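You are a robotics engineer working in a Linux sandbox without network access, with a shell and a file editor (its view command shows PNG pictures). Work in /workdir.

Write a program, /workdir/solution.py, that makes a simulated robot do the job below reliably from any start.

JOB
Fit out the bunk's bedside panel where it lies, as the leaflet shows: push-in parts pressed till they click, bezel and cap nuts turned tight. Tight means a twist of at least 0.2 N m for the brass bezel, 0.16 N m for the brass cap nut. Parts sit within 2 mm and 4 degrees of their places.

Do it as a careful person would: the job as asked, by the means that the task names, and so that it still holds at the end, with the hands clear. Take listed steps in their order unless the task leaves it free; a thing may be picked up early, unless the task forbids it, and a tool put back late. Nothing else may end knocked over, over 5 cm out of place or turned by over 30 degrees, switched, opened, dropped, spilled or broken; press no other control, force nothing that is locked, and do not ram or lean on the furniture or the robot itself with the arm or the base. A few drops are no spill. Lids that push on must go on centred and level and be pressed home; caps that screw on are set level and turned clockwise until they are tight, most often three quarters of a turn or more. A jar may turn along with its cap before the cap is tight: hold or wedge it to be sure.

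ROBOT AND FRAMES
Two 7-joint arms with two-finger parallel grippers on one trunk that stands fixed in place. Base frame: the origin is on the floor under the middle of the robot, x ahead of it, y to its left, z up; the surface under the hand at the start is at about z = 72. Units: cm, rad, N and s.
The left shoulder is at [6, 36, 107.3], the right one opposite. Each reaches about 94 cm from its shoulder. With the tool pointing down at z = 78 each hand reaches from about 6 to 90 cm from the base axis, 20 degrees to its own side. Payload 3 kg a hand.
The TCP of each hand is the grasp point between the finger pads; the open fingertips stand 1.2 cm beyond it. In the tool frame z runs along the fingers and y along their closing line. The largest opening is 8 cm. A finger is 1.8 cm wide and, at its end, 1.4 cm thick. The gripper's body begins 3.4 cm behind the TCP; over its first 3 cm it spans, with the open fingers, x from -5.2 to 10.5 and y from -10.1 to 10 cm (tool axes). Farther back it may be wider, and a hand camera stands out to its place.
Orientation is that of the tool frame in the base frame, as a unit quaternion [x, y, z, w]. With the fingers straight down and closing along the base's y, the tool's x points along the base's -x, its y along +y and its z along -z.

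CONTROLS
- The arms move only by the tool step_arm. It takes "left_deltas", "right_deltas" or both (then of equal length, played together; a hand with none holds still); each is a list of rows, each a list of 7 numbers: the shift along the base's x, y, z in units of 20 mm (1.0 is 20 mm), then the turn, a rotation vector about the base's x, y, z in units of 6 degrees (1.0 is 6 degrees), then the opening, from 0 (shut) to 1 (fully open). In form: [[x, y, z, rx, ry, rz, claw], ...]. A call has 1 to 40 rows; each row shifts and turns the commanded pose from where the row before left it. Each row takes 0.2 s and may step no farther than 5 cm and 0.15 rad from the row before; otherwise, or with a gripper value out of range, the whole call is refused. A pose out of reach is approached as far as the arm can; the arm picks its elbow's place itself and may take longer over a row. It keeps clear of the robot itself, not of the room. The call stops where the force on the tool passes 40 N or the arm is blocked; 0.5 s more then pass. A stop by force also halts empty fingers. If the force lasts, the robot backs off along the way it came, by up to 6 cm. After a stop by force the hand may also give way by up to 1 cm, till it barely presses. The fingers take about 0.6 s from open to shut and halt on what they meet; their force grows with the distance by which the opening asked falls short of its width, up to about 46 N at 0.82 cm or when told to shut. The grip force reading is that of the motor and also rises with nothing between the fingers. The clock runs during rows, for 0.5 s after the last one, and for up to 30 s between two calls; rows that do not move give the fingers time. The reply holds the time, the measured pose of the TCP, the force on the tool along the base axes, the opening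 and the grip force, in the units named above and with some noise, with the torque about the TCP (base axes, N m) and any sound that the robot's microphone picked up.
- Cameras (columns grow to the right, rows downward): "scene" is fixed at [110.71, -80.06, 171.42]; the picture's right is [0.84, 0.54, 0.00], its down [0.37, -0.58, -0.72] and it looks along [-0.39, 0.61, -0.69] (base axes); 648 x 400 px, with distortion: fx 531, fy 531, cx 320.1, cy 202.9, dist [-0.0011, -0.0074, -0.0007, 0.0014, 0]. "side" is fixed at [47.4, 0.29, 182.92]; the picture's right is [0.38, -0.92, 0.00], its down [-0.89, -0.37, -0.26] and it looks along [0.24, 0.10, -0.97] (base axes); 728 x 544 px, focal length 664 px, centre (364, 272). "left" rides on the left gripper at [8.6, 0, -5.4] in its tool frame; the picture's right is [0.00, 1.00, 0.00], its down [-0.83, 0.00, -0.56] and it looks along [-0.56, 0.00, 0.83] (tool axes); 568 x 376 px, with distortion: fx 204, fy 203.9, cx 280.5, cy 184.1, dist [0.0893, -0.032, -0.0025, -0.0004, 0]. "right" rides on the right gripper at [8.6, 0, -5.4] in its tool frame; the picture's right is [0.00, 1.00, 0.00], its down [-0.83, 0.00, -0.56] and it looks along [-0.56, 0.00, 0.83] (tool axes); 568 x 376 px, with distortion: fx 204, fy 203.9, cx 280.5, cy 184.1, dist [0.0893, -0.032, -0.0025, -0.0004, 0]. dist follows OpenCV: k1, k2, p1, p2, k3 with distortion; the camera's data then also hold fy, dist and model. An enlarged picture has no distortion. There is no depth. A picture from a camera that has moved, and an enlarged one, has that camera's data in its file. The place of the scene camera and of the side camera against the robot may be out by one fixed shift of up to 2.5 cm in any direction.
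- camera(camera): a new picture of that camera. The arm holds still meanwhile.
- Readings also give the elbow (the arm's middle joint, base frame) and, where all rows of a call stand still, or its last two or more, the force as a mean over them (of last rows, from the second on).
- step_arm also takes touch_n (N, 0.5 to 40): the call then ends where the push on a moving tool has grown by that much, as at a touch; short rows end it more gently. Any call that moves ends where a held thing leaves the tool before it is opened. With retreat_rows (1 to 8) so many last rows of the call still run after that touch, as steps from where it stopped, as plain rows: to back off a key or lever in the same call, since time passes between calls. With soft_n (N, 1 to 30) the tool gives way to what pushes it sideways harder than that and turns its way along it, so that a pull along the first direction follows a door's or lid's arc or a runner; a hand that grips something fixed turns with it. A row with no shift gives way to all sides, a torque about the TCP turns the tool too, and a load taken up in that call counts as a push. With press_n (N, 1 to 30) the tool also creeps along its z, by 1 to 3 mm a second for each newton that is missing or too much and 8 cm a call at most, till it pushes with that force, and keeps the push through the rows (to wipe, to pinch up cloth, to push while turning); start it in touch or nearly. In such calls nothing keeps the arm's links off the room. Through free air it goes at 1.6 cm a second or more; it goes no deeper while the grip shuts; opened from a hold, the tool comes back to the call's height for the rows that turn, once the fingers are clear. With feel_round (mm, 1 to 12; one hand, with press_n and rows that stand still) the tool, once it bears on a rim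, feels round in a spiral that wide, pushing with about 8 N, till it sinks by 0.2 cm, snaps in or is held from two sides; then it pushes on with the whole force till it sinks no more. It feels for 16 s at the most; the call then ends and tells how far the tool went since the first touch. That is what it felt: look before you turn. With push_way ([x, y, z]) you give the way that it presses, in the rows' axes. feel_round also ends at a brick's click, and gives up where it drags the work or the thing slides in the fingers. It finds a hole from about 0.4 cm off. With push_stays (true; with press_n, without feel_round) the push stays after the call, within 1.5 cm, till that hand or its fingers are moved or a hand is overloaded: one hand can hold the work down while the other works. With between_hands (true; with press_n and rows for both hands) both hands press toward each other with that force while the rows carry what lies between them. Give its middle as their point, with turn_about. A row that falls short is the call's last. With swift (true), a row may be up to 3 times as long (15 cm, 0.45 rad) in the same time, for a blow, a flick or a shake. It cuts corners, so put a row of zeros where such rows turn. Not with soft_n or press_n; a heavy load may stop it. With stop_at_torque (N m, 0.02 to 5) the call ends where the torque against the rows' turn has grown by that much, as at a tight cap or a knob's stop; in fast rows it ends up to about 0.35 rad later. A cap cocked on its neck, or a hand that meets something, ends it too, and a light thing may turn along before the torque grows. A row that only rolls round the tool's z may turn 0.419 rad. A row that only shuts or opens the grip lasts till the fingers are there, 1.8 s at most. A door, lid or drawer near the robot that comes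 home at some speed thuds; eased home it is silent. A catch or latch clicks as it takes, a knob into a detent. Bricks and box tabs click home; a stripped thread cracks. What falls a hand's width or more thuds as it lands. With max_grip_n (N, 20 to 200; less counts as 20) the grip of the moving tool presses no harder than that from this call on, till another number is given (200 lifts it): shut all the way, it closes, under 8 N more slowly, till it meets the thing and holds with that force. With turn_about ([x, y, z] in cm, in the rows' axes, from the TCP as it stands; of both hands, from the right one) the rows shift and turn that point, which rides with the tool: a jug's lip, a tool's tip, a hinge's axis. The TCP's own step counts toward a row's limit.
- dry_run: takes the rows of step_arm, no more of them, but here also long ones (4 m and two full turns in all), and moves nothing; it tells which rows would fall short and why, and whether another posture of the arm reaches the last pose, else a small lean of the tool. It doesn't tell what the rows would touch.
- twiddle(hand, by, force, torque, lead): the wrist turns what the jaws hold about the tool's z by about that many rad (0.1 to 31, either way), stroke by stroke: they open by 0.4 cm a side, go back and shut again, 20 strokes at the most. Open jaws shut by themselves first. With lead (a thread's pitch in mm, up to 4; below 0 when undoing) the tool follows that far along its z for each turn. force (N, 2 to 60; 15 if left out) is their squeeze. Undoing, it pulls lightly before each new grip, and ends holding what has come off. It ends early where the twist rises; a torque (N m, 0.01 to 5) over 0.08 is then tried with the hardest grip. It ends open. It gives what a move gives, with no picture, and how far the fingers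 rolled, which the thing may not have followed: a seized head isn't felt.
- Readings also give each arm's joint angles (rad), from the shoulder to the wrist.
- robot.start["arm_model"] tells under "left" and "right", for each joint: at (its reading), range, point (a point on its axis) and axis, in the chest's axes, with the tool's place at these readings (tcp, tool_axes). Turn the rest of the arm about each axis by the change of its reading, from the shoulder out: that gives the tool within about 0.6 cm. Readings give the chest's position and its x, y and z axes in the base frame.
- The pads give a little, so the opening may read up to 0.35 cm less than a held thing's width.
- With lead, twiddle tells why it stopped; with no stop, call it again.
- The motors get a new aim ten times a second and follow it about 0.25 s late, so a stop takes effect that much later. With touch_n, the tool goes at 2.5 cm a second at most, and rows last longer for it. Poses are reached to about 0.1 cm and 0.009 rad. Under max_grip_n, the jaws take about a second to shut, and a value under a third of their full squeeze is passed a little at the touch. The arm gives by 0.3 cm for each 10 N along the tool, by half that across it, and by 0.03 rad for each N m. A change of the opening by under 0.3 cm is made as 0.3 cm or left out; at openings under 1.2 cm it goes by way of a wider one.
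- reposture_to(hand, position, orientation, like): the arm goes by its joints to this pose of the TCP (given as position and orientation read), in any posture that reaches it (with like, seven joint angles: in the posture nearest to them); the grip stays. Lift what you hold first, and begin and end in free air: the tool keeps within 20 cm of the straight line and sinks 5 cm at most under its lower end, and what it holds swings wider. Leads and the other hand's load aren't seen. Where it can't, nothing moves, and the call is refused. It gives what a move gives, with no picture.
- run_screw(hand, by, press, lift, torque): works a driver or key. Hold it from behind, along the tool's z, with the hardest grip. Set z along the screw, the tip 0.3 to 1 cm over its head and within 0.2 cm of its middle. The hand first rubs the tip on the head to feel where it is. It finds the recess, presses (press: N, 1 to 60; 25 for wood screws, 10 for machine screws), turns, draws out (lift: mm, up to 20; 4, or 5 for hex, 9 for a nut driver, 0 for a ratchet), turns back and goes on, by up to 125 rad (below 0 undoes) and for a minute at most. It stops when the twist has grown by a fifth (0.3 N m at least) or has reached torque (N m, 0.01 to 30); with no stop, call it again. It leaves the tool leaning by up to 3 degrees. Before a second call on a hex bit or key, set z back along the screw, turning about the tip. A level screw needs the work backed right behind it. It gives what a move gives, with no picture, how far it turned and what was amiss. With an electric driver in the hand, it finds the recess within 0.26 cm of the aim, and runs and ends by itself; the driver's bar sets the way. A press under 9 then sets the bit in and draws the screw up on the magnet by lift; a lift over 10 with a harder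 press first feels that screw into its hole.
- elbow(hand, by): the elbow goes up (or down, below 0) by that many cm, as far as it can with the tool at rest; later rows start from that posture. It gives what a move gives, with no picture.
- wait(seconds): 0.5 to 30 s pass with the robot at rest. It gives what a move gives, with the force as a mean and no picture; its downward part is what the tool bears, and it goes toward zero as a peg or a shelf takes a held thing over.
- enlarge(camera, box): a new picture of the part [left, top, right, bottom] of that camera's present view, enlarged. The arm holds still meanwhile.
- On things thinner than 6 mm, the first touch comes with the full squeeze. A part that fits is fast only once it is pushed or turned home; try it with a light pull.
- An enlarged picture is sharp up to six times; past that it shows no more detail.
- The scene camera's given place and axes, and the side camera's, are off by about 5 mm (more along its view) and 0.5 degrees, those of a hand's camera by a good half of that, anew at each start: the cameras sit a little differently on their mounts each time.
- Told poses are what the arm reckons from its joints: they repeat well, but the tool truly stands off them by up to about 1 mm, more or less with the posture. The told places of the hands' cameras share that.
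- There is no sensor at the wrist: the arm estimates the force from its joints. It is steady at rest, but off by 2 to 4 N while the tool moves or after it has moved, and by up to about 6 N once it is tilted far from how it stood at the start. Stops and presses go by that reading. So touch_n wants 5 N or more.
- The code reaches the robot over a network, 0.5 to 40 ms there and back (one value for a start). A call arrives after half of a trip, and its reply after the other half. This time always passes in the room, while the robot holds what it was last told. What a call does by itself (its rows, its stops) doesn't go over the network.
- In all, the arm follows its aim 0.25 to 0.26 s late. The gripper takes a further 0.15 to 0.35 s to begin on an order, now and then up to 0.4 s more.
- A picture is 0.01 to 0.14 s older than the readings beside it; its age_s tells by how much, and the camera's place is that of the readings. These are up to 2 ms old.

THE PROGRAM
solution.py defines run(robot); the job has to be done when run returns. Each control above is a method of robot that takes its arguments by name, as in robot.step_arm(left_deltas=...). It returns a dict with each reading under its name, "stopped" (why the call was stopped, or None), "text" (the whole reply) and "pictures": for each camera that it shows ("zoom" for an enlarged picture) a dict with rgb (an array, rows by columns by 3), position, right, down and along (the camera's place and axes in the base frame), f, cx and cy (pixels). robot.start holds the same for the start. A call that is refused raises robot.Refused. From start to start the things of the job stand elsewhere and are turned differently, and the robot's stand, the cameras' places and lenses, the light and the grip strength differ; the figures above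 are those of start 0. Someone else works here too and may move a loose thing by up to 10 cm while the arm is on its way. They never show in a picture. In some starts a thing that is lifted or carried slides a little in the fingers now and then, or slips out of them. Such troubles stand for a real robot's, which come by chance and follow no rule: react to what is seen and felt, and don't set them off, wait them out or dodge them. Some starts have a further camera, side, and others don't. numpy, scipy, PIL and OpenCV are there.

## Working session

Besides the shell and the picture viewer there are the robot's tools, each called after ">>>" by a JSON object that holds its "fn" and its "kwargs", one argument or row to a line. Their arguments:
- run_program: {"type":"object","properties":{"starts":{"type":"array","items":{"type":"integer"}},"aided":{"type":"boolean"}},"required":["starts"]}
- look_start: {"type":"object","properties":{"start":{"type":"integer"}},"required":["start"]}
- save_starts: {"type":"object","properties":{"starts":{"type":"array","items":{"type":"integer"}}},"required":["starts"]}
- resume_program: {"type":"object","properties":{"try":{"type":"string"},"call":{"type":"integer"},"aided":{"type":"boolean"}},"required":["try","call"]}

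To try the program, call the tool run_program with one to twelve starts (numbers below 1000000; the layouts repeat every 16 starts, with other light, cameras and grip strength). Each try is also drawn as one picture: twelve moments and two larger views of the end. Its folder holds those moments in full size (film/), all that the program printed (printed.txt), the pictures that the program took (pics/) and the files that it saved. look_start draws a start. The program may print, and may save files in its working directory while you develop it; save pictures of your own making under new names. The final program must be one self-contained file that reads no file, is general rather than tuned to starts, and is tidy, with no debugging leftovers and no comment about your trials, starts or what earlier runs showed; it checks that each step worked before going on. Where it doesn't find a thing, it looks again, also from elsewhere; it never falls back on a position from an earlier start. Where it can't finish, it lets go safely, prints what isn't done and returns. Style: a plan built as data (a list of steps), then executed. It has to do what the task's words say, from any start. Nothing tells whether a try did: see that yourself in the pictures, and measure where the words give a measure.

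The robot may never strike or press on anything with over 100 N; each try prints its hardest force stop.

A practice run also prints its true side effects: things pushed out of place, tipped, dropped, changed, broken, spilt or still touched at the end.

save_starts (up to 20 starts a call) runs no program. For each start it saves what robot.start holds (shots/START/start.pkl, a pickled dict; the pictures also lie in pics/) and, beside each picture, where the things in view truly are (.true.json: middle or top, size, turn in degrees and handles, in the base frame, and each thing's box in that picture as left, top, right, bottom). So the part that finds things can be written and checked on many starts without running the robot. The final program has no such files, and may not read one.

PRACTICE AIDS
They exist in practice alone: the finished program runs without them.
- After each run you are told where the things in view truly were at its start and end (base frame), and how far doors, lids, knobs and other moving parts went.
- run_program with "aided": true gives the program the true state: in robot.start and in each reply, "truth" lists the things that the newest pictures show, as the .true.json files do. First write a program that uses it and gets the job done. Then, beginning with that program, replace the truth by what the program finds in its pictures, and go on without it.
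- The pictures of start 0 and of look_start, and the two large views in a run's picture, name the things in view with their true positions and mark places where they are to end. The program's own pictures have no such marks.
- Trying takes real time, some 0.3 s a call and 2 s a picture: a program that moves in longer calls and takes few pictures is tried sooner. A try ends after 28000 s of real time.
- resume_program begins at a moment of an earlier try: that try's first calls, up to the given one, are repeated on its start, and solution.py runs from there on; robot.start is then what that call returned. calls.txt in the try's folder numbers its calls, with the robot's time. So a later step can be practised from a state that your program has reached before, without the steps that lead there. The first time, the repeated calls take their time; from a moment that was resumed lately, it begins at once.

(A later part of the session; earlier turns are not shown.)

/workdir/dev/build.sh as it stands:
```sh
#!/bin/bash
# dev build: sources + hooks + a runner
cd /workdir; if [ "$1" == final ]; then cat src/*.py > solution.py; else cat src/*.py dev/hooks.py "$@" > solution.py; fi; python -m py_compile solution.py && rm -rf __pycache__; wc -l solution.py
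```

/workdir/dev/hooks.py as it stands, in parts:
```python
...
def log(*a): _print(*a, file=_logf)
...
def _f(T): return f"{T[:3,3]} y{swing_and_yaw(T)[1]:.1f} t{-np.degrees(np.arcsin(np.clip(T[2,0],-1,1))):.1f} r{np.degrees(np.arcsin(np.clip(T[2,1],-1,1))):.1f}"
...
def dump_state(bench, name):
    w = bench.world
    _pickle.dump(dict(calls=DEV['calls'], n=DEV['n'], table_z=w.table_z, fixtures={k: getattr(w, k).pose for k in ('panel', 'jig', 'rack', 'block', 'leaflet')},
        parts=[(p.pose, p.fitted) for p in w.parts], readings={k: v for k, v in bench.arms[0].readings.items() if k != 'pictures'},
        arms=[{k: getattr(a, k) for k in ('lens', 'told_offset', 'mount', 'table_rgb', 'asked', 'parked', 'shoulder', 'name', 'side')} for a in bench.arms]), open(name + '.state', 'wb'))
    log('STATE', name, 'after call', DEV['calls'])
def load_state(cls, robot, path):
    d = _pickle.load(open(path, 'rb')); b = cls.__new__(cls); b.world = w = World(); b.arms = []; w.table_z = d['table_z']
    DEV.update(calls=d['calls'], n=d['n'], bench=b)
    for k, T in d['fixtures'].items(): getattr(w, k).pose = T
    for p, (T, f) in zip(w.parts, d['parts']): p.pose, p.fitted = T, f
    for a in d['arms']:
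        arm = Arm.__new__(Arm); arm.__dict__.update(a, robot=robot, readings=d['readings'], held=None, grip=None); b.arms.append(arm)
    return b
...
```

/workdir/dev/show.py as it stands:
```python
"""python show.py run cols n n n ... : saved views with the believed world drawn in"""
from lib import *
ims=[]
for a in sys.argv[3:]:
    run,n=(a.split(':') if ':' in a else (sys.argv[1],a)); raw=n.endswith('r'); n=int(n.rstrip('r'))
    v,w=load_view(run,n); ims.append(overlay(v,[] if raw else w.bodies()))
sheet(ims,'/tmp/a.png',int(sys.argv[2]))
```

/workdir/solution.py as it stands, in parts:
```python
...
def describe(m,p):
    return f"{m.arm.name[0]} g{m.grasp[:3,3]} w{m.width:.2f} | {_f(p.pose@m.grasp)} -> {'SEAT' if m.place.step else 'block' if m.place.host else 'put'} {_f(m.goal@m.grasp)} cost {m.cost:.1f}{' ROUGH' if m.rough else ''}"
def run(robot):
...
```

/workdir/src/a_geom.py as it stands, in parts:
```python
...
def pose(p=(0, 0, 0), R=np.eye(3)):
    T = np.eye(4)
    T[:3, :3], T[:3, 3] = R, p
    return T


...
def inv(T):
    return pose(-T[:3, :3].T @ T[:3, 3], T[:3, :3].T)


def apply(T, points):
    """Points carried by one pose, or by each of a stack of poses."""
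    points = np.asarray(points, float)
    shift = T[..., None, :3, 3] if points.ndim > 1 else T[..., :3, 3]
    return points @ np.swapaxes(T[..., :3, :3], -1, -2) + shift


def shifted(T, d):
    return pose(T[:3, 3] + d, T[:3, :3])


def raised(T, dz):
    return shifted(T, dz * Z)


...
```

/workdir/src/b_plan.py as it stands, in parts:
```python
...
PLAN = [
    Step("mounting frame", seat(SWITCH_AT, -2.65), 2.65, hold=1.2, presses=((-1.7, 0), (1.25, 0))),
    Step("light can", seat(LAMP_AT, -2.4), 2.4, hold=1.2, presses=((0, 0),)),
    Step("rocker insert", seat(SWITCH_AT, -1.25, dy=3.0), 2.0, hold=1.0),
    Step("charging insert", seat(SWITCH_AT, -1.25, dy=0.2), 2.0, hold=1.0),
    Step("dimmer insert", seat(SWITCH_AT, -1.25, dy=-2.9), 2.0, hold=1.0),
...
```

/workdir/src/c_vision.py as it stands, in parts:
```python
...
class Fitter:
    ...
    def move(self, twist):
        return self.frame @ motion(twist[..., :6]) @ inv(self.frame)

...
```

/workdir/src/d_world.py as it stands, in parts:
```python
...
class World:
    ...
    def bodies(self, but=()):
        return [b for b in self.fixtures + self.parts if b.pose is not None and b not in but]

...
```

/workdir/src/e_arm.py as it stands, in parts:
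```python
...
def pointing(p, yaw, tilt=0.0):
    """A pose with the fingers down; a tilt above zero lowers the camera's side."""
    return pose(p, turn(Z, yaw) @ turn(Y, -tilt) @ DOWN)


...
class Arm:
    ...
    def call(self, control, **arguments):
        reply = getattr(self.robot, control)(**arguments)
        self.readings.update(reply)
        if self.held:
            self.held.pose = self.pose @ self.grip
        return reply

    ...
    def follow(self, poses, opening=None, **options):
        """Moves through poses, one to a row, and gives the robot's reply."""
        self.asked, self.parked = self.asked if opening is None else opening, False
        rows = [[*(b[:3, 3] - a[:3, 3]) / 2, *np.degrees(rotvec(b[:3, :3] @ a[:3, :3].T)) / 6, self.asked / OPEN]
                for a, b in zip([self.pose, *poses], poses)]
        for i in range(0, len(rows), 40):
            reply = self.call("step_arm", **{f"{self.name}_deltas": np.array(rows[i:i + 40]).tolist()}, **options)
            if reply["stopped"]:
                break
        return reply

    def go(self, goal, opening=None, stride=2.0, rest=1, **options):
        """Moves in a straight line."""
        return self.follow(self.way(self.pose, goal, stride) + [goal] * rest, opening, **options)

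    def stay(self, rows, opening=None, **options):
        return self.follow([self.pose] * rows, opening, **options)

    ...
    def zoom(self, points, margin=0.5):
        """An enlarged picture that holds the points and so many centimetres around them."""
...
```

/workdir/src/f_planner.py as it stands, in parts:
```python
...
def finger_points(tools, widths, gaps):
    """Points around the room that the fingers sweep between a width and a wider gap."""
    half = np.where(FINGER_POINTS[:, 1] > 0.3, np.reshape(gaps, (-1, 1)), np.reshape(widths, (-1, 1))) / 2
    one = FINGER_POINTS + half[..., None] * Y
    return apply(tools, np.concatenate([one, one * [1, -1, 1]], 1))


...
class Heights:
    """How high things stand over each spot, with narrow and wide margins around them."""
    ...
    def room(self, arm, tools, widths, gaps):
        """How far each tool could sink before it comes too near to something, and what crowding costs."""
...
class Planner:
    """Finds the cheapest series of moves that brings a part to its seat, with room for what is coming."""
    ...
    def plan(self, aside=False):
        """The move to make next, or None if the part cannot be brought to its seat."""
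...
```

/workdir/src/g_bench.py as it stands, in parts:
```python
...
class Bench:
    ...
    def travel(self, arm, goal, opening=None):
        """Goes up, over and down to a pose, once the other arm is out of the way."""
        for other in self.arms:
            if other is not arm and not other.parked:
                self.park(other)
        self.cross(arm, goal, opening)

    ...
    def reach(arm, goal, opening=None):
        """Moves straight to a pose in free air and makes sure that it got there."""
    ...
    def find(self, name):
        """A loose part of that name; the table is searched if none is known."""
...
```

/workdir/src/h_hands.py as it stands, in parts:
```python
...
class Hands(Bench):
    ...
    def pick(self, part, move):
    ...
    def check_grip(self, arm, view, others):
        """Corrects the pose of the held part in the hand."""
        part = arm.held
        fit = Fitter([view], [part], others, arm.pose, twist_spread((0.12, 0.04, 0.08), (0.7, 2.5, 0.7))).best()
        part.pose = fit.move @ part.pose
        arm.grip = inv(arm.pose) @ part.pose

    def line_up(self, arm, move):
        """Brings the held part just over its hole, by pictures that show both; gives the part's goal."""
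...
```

>>> {"fn": "resume_program", "kwargs": {
  "try": "008_start0",
  "call": 67
}}

```text
start 0: the program ran to its end; ended at 174 s after 56 calls; force stops 0; side effects: none; picture: runs/009_start0/film.png
truly, at the start (base frame, cm): opal lens middle [58.6, 42.6, 72.6], turned -104.0 degrees; ledge board middle [83.4, 38.5, 74.9], turned -90.0 degrees; book bar middle [56.7, 7.1, 72.5], turned 81.0 degrees; light can middle [67.7, 53.1, 73.9], turned -85.0 degrees; lamp module middle [90.2, 36.6, 73.4], turned 118.0 degrees; brass bezel middle [58.5, 33.9, 73.5], turned -46.0 degrees; mounting frame middle [63.4, -19.8, 73.7], turned 95.0 degrees; rocker insert middle [88.7, -9.1, 72.8], turned 8.0 degrees; charging insert middle [56.7, -28.8, 73.0], turned 135.0 degrees; dimmer insert middle [87.4, -22.7, 73.2], turned 33.0 degrees; switch cover middle [65.4, -34.6, 72.6], turned -88.0 degrees; dimmer knob middle [56.8, -36.3, 72.8], turned 116.0 degrees; left ledge bracket middle [75.9, 43.5, 76.7], turned -90.0 degrees; brass cap nut middle [85.6, -29.9, 72.9], turned 103.0 degrees; right ledge bracket middle [75.9, 33.5, 76.7], turned -90.0 degrees; brass cap nut middle [55.3, -9.9, 72.9], turned 173.0 degrees
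truly, at the end (base frame, cm): opal lens middle [58.6, 42.6, 72.6], turned -104.0 degrees; ledge board middle [83.4, 38.5, 74.9], turned -90.0 degrees; book bar middle [56.7, 7.1, 72.5], turned 81.0 degrees; light can middle [77.1, 17.0, 74.6], turned -178.0 degrees; lamp module middle [90.2, 36.6, 73.4], turned 118.0 degrees; brass bezel middle [58.5, 33.9, 73.5], turned -46.0 degrees; mounting frame middle [77.6, -2.5, 74.2], turned -90.0 degrees; rocker insert middle [88.7, -9.1, 72.8], turned 8.0 degrees; charging insert middle [56.7, -28.8, 73.0], turned 135.0 degrees; dimmer insert middle [87.4, -22.7, 73.2], turned 33.0 degrees; switch cover middle [65.4, -34.6, 72.6], turned -88.0 degrees; dimmer knob middle [56.8, -36.3, 72.8], turned 116.0 degrees; left ledge bracket middle [75.9, 43.5, 76.7], turned -90.0 degrees; brass cap nut middle [85.6, -29.9, 72.9], turned 103.0 degrees; right ledge bracket middle [75.9, 33.5, 76.7], turned -90.0 degrees; brass cap nut middle [55.3, -9.9, 72.9], turned 173.0 degrees
```

```bash
cd /workdir && cut -c1-420 runs/009_start0/log.txt
```

```text
MOVE mounting frame r g[1.5 0.  4.3] w4.40 | [ 63.29 -18.32  76.31] y-84.7 t-0.0 r-0.1 -> SEAT [77.46 -3.98 76.83] y90.0 t0.0 r0.0 cost 6.2
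   #68 106s r step14  -> [ 63.19 -18.21  83.21] y-84.7 t-0.2 r0.0 w8.00 F[-0.4  0.5 -1.1] M[ 0.03 -0.21 -0.02] 
   #69 107s r step2  -> [ 63.35 -18.32  83.38] y-84.6 t-0.1 r-0.1 w8.00 F[ 0.8  0.1 -1.4] M[ 0.1  -0.09 -0.07] 
   #70 v047 r zoom2.8 
      fit ['mounting frame'] views[47] shift[ 0.   -0.03 -0.01] turn[ 0.08 -0.05  0.13] q0.90 len2558 
   #71 108s r step3  -> [ 63.31 -18.38  77.16] y-84.6 t-0.1 r-0.2 w5.40 F[ 0.1  1.5 -0.8] M[-0.11 -0.09 -0.05] 
   #72 v048 r zoom2.3 
      fit ['mounting frame'] views[48] shift[ 0.   -0.03  0.01] turn[-0.05 -0.05 -0.02] q0.94 len2736 
   #73 110s r step2  -> [ 63.3  -18.37  77.11] y-84.6 t-0.1 r-0.2 w5.40 F[2.  1.8 0.2] M[-0.17  0.11 -0.03] 
   #74 111s r step3 {'touch_n': 10} -> [ 63.27 -18.34  76.27] y-84.6 t-0.1 r-0.2 w5.40 F[ 1.3  3.3 -2.3] M[-0.33  0.05 -0.07] 
   #75 112s r step4  -> [ 63.23 -18.37  76.26] y-84.6 t-0.2 r0.0 w4.28 F[ 0.4  0.6 -0.2] M[-0.04 -0.06 -0.08] 
   #76 113s r step2  -> [ 63.28 -18.37  78.79] y-84.6 t-0.2 r0.0 w4.28 F[ 0.8  1.8 -1. ] M[-0.19  0.15 -0.08] 
   #77 114s r step2  -> [ 63.22 -18.41  80.55] y-84.6 t-0.2 r0.0 w4.28 F[ 0.6  0.3 -2.7] M[0.03 0.03 0.01] 
   #78 119s r step23  -> [77.54 -4.16 81.91] y89.4 t-0.2 r-0.2 w4.28 F[ 1.2  0.8 -2.2] M[-0.1   0.04 -0.06] 
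   #79 120s r step2  -> [77.53 -3.92 81.99] y90.2 t0.2 r-0.0 w4.28 F[ 0.1  0.2 -1.7] M[-0.03 -0.05 -0.05] 
   #80 v049 r zoom1.9 
      fit ['mounting frame'] views[49] shift[ 0.03  0.01 -0.02] turn[ 0.07 -0.4  -0.15] q0.87 len2238 
      fit ['panel'] views[49] shift[0.02 0.07 0.01] turn[ 0.    0.01 -0.02] q0.95 len773 
   #81 122s r step2  -> [77.42 -3.94 79.82] y90.3 t-0.1 r0.4 w4.28 F[ 0.2 -1.5 -0.6] M[ 0.17  0.   -0.05] 
   #82 v050 r zoom2.0 
      fit ['mounting frame'] views[50] shift[-0.01 -0.01  0.02] turn[-0.03  0.13  0.14] q0.88 len2391 
      fit ['panel'] views[50] shift[-0.02 -0.02 -0.  ] turn[-0.   -0.    0.03] q0.95 len486 
   #83 123s r step2  -> [77.53 -3.92 79.82] y89.7 t-0.6 r0.1 w4.28 F[-1.   1.6 -1.5] M[-0.18 -0.16 -0.1 ] 
goal [77.47 -2.43 72.53] nominal [77.46 -2.48 72.53]
home tool [77.48 -3.96 76.8 ] y90.0 t-0.2 r0.0
   #84 125s r step9 {'touch_n': 8} -> [77.47 -4.04 76.91] y89.8 t0.0 r-0.2 w4.28 F[-0.7  3.  -0.8] M[-0.27 -0.1   0.05] stopped in row 9 (right hand): the force on the tool changed by as much as was asked; the commanded pose now lies on the row's line, as far along as the tool got
clock: 125.3
left_position: [45.04, 51.98, 99.96]
left_orientation: [0.26, 0.966, -0.001, 0.002]
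left_contact_force: [-1.5, 0.9, 0.7]
left_wrist_torque: [-0.16, -0.05, 0.06]
left_gripper_width: 8.0
left_grasp_force: 0.1
left_joint angles: [-0.611, -0.288, 0.223, 2.576, 0.087, 0.848, -0.981]
left_elbow: [6.02, 33.81, 139.9]
right_position: [77.47, -4.04, 76.91]
right_orientation: [-0.706, 0.708, -0.001, 0.001]
right_contact_force: [-0.7, 3.0, -0.8]
right_wrist_torque: [-0.27, -0.1, 0.05]
right_gripper_width: 4.28
right_grasp_force: 45.9
right_joint angles: [0.201, 1.257, 0.426, 0.902, -0.468, 1.058, -0.984]
right_elbow: [37.0, -26.22, 109.9]
right joints allow a turn about the tool's z of: [3.316, -2.793]
chest position: [0.0, 0.0, 107.3]
chest axes: [[1.0, 0.0, 0.0], [0.0, 1.0, 0.0], [0.0, 0.0, 1.0]]
stopped in row 9 (right hand): the force on the tool changed by as much as was asked; the commanded pose now lies on the row's line, as far along as the tool got
['stopped', 'text', 'clock', 'left_position', 'left_orientation', 'left_contact_force', 'left_wrist_torque', 'left_gripper_width', 'left_grasp_force', 'left_joint angles', 'left_elbow', 'right_position', 'right_orientation', 'right_contact_force', 'right_wrist_torque', 'right_gripper_width', 'right_grasp_force', 'right_joint angles', 'right_elbow', "right joints allow a turn about the tool's z of", 'chest position', 
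   #85 127s r step5 {'press_n': 10} -> [77.49 -4.04 76.88] y89.8 t0.0 r0.0 w4.28 F[-6.   0.7  9.9] M[-0.33  0.14  0.05] 
depth left 0.08299804018336943
   #86 128s r step5 {'press_n': 15} -> [77.5  -4.02 76.87] y89.8 t0.0 r0.0 w4.28 F[-8.6 -0.4 13.5] M[-0.33  0.19  0.12] 
depth left 0.07299804018337852
   #87 130s r step5 {'press_n': 20} -> [77.57 -3.99 76.75] y89.9 t0.2 r-0.3 w4.28 F[-7.9 -0.6 18.2] M[-0.35  0.27  0.03] heard: snap
depth left -0.04700195981662603
   #88 131s r step5 {'press_n': 25} -> [77.57 -3.99 76.74] y89.9 t0.2 r-0.3 w4.28 F[-12.1  -3.   24.4] M[-0.17  0.22  0.17] 
depth left -0.05700195981663114
   #89 133s r step5 {'press_n': 30} -> [77.58 -3.96 76.59] y89.8 t0.1 r-0.4 w4.28 F[-14.2  -4.   30. ] M[-0.2   0.22  0.1 ] 
depth left -0.20700195981662262
   #90 134s r step2  -> [77.58 -3.95 76.59] y89.8 t0.1 r-0.4 w4.28 F[-15.2  -4.7  30.5] M[-0.13  0.2   0.14] 
   #91 v051 r zoom2.0 
   #92 136s r step3  -> [77.58 -3.96 76.59] y89.8 t0.1 r-0.4 w5.38 F[0.  1.1 0.7] M[-0.13 -0.09  0.01] 
   #93 137s r step3  -> [77.51 -4.03 80.85] y89.9 t-0.2 r-0.0 w5.38 F[-0.5  0.4  0.2] M[-0.09 -0.15  0.01] 
   #94 138s r step2  -> [77.58 -4.02 82.63] y89.9 t0.1 r-0.4 w5.38 F[0.5 1.2 0.3] M[-0.16 -0.01 -0.02] 
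   #95 v052 r zoom2.6 
MOVE light can l g[0.  0.  4.1] w4.70 | [67.72 53.18 76.12] y-75.0 t-0.3 r0.0 -> SEAT [76.96 17.02 76.88] y-165.0 t-0.0 r-0.0 cost 5.7
   #96 142s r step17  -> [ 44.93 -51.98 100.06] y29.7 t0.3 r-0.1 w7.97 F[-0.9  1.  -2.1] M[-0.12 -0.26  0.03] 
   #97 145s l step9  -> [67.64 53.14 83.13] y-74.9 t-0.4 r0.1 w8.00 F[-2.1  1.8  1.5] M[-0.28 -0.18 -0.04] 
   #98 v053 l zoom3.7 
      fit ['light can'] views[53] shift[-0.02 -0.13 -0.05] turn[-0.22 -0.1  -0.03] q0.51 len2805 
   #99 146s l step3  -> [67.76 53.07 77.64] y-75.0 t0.1 r0.2 w6.70 F[-0.8  0.1  1.4] M[-0.04 -0.17  0.09] 
   #100 v054 l zoom3.0 
      fit ['light can'] views[54] shift[ 0.04 -0.05  0.03] turn[-0.17  0.05 -0.  ] q0.51 len2938 
   #101 148s l step2  -> [67.74 53.05 77.4 ] y-75.0 t0.2 r-0.3 w6.70 F[-0.1  0.9  2.6] M[-0.05  0.03  0.01] 
   #102 149s l step3 {'touch_n': 10} -> [67.7  53.02 76.09] y-75.0 t0.2 r-0.3 w6.70 F[-3.4  2.   2.2] M[-0.23 -0.39  0.09] 
   #103 150s l step4  -> [67.67 53.04 76.09] y-75.0 t0.1 r0.1 w4.53 F[-2.4  1.3  1.6] M[-0.23 -0.49  0.06] 
   #104 151s l step2  -> [67.7  53.   78.59] y-74.9 t0.1 r0.1 w4.53 F[-2.8  1.6  0.8] M[-0.28 -0.33  0.2 ] 
   #105 152s l step3  -> [67.68 53.01 84.24] y-74.9 t0.2 r-0.0 w4.53 F[-1.5 -0.4 -0.3] M[-0.05 -0.06  0.  ] 
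   #106 156s l step14  -> [76.88 16.99 84.25] y-165.3 t-0.2 r0.0 w4.53 F[-2.7  1.8  0.9] M[-0.13 -0.21 -0.1 ] 
   #107 157s l step2  -> [76.95 17.   81.71] y-164.9 t-0.2 r0.0 w4.53 F[-1.3  1.2 -0.2] M[-0.02 -0.2   0.04] 
   #108 v055 l zoom2.2 
      fit ['light can'] views[55] shift[-0.    0.   -0.03] turn[ 0.31  0.05 -0.  ] q0.57 len2133 
      fit ['panel', 'mounting frame'] views[55] shift[ 0.08 -0.08  0.01] turn[-0.    0.01  0.02] q0.91 len797 
   #109 158s l step2  -> [77.12 16.99 79.8 ] y-164.8 t0.4 r0.1 w4.53 F[-2.5  0.2  0.8] M[-0.04 -0.41 -0.15] 
   #110 v056 l zoom2.4 
      fit ['light can'] views[56] shift[-0.03 -0.    0.03] turn[-0.14  0.18  0.  ] q0.57 len2296 
      fit ['panel', 'mounting frame'] views[56] shift[ 0.05  0.01 -0.  ] turn[-0.  0.  0.] q0.79 len257 
   #111 160s l step2  -> [77.09 16.97 79.54] y-164.9 t0.4 r0.1 w4.53 F[-3.  -0.9  1.4] M[ 0.02 -0.3   0.05] 
goal [77.09 16.96 72.79] nominal [76.96 17.02 72.78]
home tool [77.13 16.97 76.88] y-165.0 t0.2 r0.2
   #112 161s l step8 {'touch_n': 8} -> [77.07 16.95 78.95] y-164.8 t0.4 r0.1 w4.53 F[-2.5  1.8  1.8] M[-0.29 -0.19 -0.08] stopped in row 4 (left hand): the force on the tool changed by as much as was asked; the commanded pose now lies on the row's line, as far along as the tool got
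clock: 160.8
left_position: [77.07, 16.95, 78.95]
left_orientation: [0.991, 0.132, -0.003, 0.001]
left_contact_force: [-2.5, 1.8, 1.8]
left_wrist_torque: [-0.29, -0.19, -0.08]
left_gripper_width: 4.53
left_grasp_force: 46.0
left_joint angles: [-0.108, 1.044, 0.517, 1.312, -0.553, 0.934, -2.353]
left_elbow: [37.2, 35.29, 117.0]
right_position: [44.93, -51.96, 100.07]
right_orientation: [-0.257, 0.966, 0.0, 0.002]
right_contact_force: [0.9, 3.1, 0.4]
right_wrist_torque: [-0.38, 0.02, 0.04]
right_gripper_width: 7.97
right_grasp_force: 0.0
right_joint angles: [-0.625, -0.295, 0.236, 2.581, 0.094, 0.846, -0.979]
right_elbow: [5.92, -33.5, 139.9]
left joints allow a turn about the tool's z of: [1.396, -4.887]
chest position: [-0.0, -0.0, 107.29]
chest axes: [[1.0, 0.0, 0.0], [0.0, 1.0, 0.0], [0.0, 0.0, 1.0]]
stopped in row 4 (left hand): the force on the tool changed by as much as was asked; the commanded pose now lies on the row's line, as far along as the tool got
['stopped', 'text', 'clock', 'left_position', 'left_orientation', 'left_contact_force', 'left_wrist_torque', 'left_gripper_width', 'left_grasp_force', 'left_joint angles', 'left_elbow', 'right_position', 'right_orientation', 'right_contact_force', 'right_wrist_torque', 'right_gripper_width', 'right_grasp_force', 'right_joint angles', 'right_elbow', "left joints allow a turn about the tool's z of", 'chest position', '
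   #113 162s l step5 {'press_n': 10} -> [77.16 16.96 77.79] y-164.8 t0.4 r0.1 w4.50 F[-1.3  3.   1.7] M[-0.37 -0.09  0.08] 
depth left 0.9138553389161075
   #114 164s l step5 {'press_n': 15} -> [77.11 16.93 76.9 ] y-165.2 t0.1 r0.1 w4.50 F[-8.2  4.  13.2] M[-0.09 -0.01  0.15] 
depth left 0.023855338916106916
   #115 165s l step5 {'press_n': 20} -> [77.09 16.94 76.77] y-164.9 t-0.0 r0.0 w4.47 F[-13.2   4.3  18.9] M[ 0.19 -0.18  0.25] heard: snap
depth left -0.10614466108390275
   #116 167s l step5 {'press_n': 25} -> [77.1  16.94 76.77] y-164.8 t-0.0 r0.0 w4.47 F[-15.    5.   24.1] M[ 0.17 -0.13  0.23] 
depth left -0.10614466108390275
   #117 168s l step5 {'press_n': 30} -> [77.1  16.94 76.76] y-164.8 t-0.1 r0.0 w4.47 F[-17.9   5.7  29.2] M[ 0.21 -0.13  0.32] 
depth left -0.11614466108389365
   #118 169s l step2  -> [77.1  16.94 76.76] y-164.8 t-0.1 r0.0 w4.47 F[-17.7   5.7  29.4] M[ 0.2  -0.12  0.33] 
   #119 v057 l zoom2.4 
   #120 172s l step3  -> [77.1  16.94 76.76] y-164.7 t-0.1 r0.0 w6.67 F[-2.2  1.1  1.8] M[ 0.02 -0.27  0.07] 
   #121 173s l step3  -> [77.13 16.89 81.21] y-165.1 t-0.1 r0.5 w6.67 F[-3.1  0.2  1. ] M[ 0.   -0.33  0.1 ] 
   #122 174s l step2  -> [77.11 16.98 82.78] y-164.6 t0.2 r-0.1 w6.67 F[-2.9  4.1 -0.4] M[-0.5  -0.33 -0.14] 
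   #123 v058 l zoom3.4 
STATE two after call 123
```

```bash
cd /workdir/dev && python show.py 009_start0 3 49 50 52 53 56 58
```

```text
(no output)
```

View /tmp/a.png

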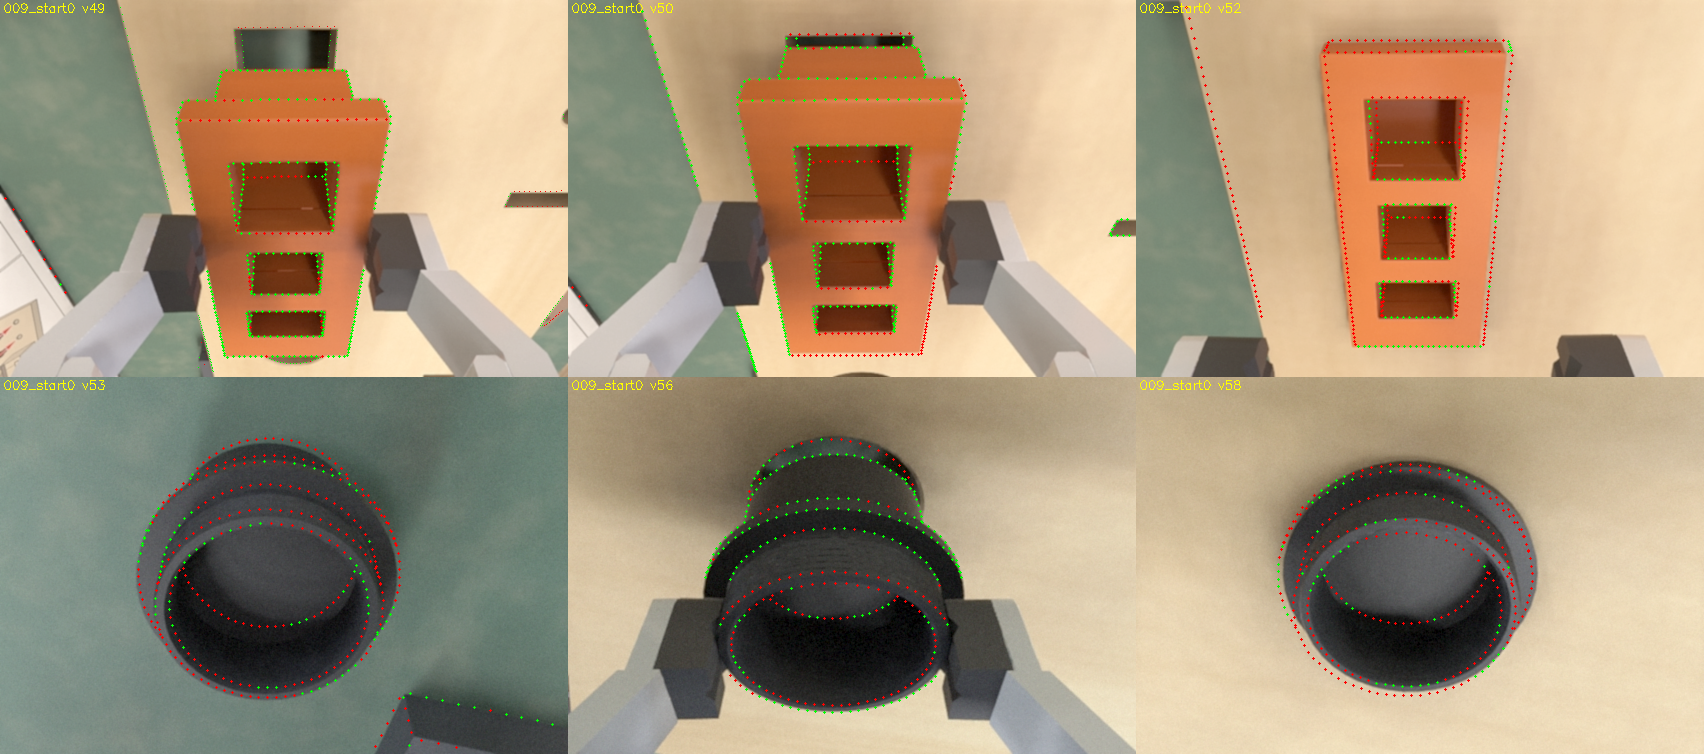

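```bash
cd /workdir && cat >> src/h_hands.py <<'E'

    def let_go(self, arm, gap):
        """Opens the fingers and draws them off straight up."""
        part, arm.held = arm.held, None
        arm.stay(3, gap)
        tips = finger_points(arm.pose[None], 0, gap)[0]
        depth = apply(part.pose, part.shape.hull)[:, 2].max() - tips[:, 2].min()
        self.reach(arm, raised(arm.pose, max(depth, 0) + 1.0))

    def put_down(self, arm, move):
        part = arm.held
        self.travel(arm, raised(move.goal, 1.5) @ inv(arm.grip))
        if not move.rough:
            view = arm.zoom(apply(part.pose, part.shape.corners), 0.7)
            self.check_grip(arm, view, self.world.bodies([part]))
        tool = move.goal @ inv(arm.grip)
        self.reach(arm, raised(tool, 0.6))
        arm.go(raised(tool, -0.2), stride=0.3, touch_n=6)
        self.let_go(arm, move.gap)
        part.pose = shifted(move.goal, (part.middle - apply(move.goal, part.shape.middle)) * [1, 1, 0])
E
cat > dev/r_x1.py <<'E'
def describe(m,p):
    return f"{m.arm.name[0]} g{m.grasp[:3,3]} w{m.width:.2f} | {_f(p.pose@m.grasp)} -> {'SEAT' if m.place.step else 'block' if m.place.host else 'put'} {_f(m.goal@m.grasp)} cost {m.cost:.1f}{' ROUGH' if m.rough else ''}"
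def run(robot):
    b = load_state(Hands, robot, '/workdir/runs/009_start0/two.state'); w=b.world
    arm=b.arms[0]
    log('zero rows'); 
    for i in range(3): arm.call('step_arm',left_deltas=[[0,0,0,0,0,0,.8]]*2)
    log('small steps x')
    for i in range(8): arm.call('step_arm',left_deltas=[[-0.02,0,0,0,0,0,.8]])
    for i in range(8): arm.call('step_arm',left_deltas=[[0.02,0,0,0,0,0,.8]])
    log('small steps y')
    for i in range(6): arm.call('step_arm',left_deltas=[[0,0.02,0,0,0,0,.8]])
    for i in range(6): arm.call('step_arm',left_deltas=[[0,-0.02,0,0,0,0,.8]])
    log('servo'); goal=pointing((75,15,84),-165)
    for i in range(6): arm.go(goal)
    for step in PLAN[2:6]:
        for attempt in range(5):
            try:
                part=b.find(step.part)[0]; move=Planner(w,b.arms,part,step).plan(); log('MOVE',part.name,describe(move,part))
                b.pick(part,move)
                if move.place.step: break
                b.put_down(move.arm,move)
            except Trouble as t: log('TROUBLE',t)
        arm=move.arm
        goal=b.line_up(arm,move); log('goal',goal[:3,3], 'nominal', move.goal[:3,3])
        tool=goal@inv(arm.grip); log('home tool',_f(tool),'room',Heights(w,[part]).room(arm,tool[None],move.width,move.width))
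        r=arm.go(raised(tool,-0.8),stride=0.4,touch_n=8); log('depth left',arm.pose[2,3]-tool[2,3])
        for n in (10,20,30):
            r=arm.stay(8,press_n=n,push_way=[0,0,-1],soft_n=3); log('depth left',arm.pose[2,3]-tool[2,3])
            if 'snap' in r['text']: break
        arm.zoom(apply(part.pose,part.shape.corners),1)
        b.let_go(arm,move.gap); part.fitted=True
        b.reach(arm,raised(arm.pose,3)); v=arm.zoom(apply(part.pose,part.shape.corners),2)
    dump_state(b,'six')
E
sed -i 's/^    extra = \[l for l in r\[.text.\].*$/    extra = [l.replace("the commanded pose now lies on the row'"'"'s line, as far along as the tool got","").replace("the force on the tool changed by as much as was asked","TOUCH") for l in r["text"].split("\\n") if not l.split(":")[0].strip().startswith(("left_", "right_", "chest", "clock", "left joints", "right joints"))]/' dev/hooks.py; grep -n "extra =" dev/hooks.py; dev/build.sh dev/r_x1.py
```

```text
18:    extra = [l.replace("the commanded pose now lies on the row's line, as far along as the tool got","").replace("the force on the tool changed by as much as was asked","TOUCH") for l in r["text"].split("\n") if not l.split(":")[0].strip().startswith(("left_", "right_", "chest", "clock", "left joints", "right joints"))]
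1729 solution.py
```

>>> {"fn": "resume_program", "kwargs": {
  "try": "009_start0",
  "call": 123
}}

```text
start 0: the program ran to its end; ended at 485 s after 216 calls; force stops 0; side effects: none; picture: runs/010_start0/film.png
truly, at the start (base frame, cm): opal lens middle [58.6, 42.6, 72.6], turned -104.0 degrees; ledge board middle [83.4, 38.5, 74.9], turned -90.0 degrees; book bar middle [56.7, 7.1, 72.5], turned 81.0 degrees; light can middle [67.7, 53.1, 73.9], turned -85.0 degrees; lamp module middle [90.2, 36.6, 73.4], turned 118.0 degrees; brass bezel middle [58.5, 33.9, 73.5], turned -46.0 degrees; mounting frame middle [63.4, -19.8, 73.7], turned 95.0 degrees; rocker insert middle [88.7, -9.1, 72.8], turned 8.0 degrees; charging insert middle [56.7, -28.8, 73.0], turned 135.0 degrees; dimmer insert middle [87.4, -22.7, 73.2], turned 33.0 degrees; switch cover middle [65.4, -34.6, 72.6], turned -88.0 degrees; dimmer knob middle [56.8, -36.3, 72.8], turned 116.0 degrees; left ledge bracket middle [75.9, 43.5, 76.7], turned -90.0 degrees; brass cap nut middle [85.6, -29.9, 72.9], turned 103.0 degrees; right ledge bracket middle [75.9, 33.5, 76.7], turned -90.0 degrees; brass cap nut middle [55.3, -9.9, 72.9], turned 173.0 degrees
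truly, at the end (base frame, cm): opal lens middle [58.6, 42.6, 72.6], turned -104.0 degrees; ledge board middle [83.4, 38.5, 74.9], turned -90.0 degrees; book bar middle [56.7, 7.1, 72.5], turned 81.0 degrees; light can middle [77.1, 16.9, 74.6], turned -178.0 degrees; lamp module middle [77.1, 16.9, 76.1], turned 58.0 degrees; brass bezel middle [58.5, 33.9, 73.5], turned -46.0 degrees; mounting frame middle [77.6, -2.6, 74.2], turned -90.0 degrees; rocker insert middle [77.4, 0.4, 76.5], turned -90.0 degrees; charging insert middle [77.6, -2.4, 75.4], turned -90.0 degrees; dimmer insert middle [77.6, -5.5, 75.9], turned -90.0 degrees; switch cover middle [65.4, -34.6, 72.6], turned -88.0 degrees; dimmer knob middle [56.8, -36.3, 72.8], turned 116.0 degrees; left ledge bracket middle [75.9, 43.5, 76.7], turned -90.0 degrees; brass cap nut middle [85.6, -29.9, 72.9], turned 103.0 degrees; right ledge bracket middle [75.9, 33.5, 76.7], turned -90.0 degrees; brass cap nut middle [55.3, -9.9, 72.9], turned 173.0 degrees
```

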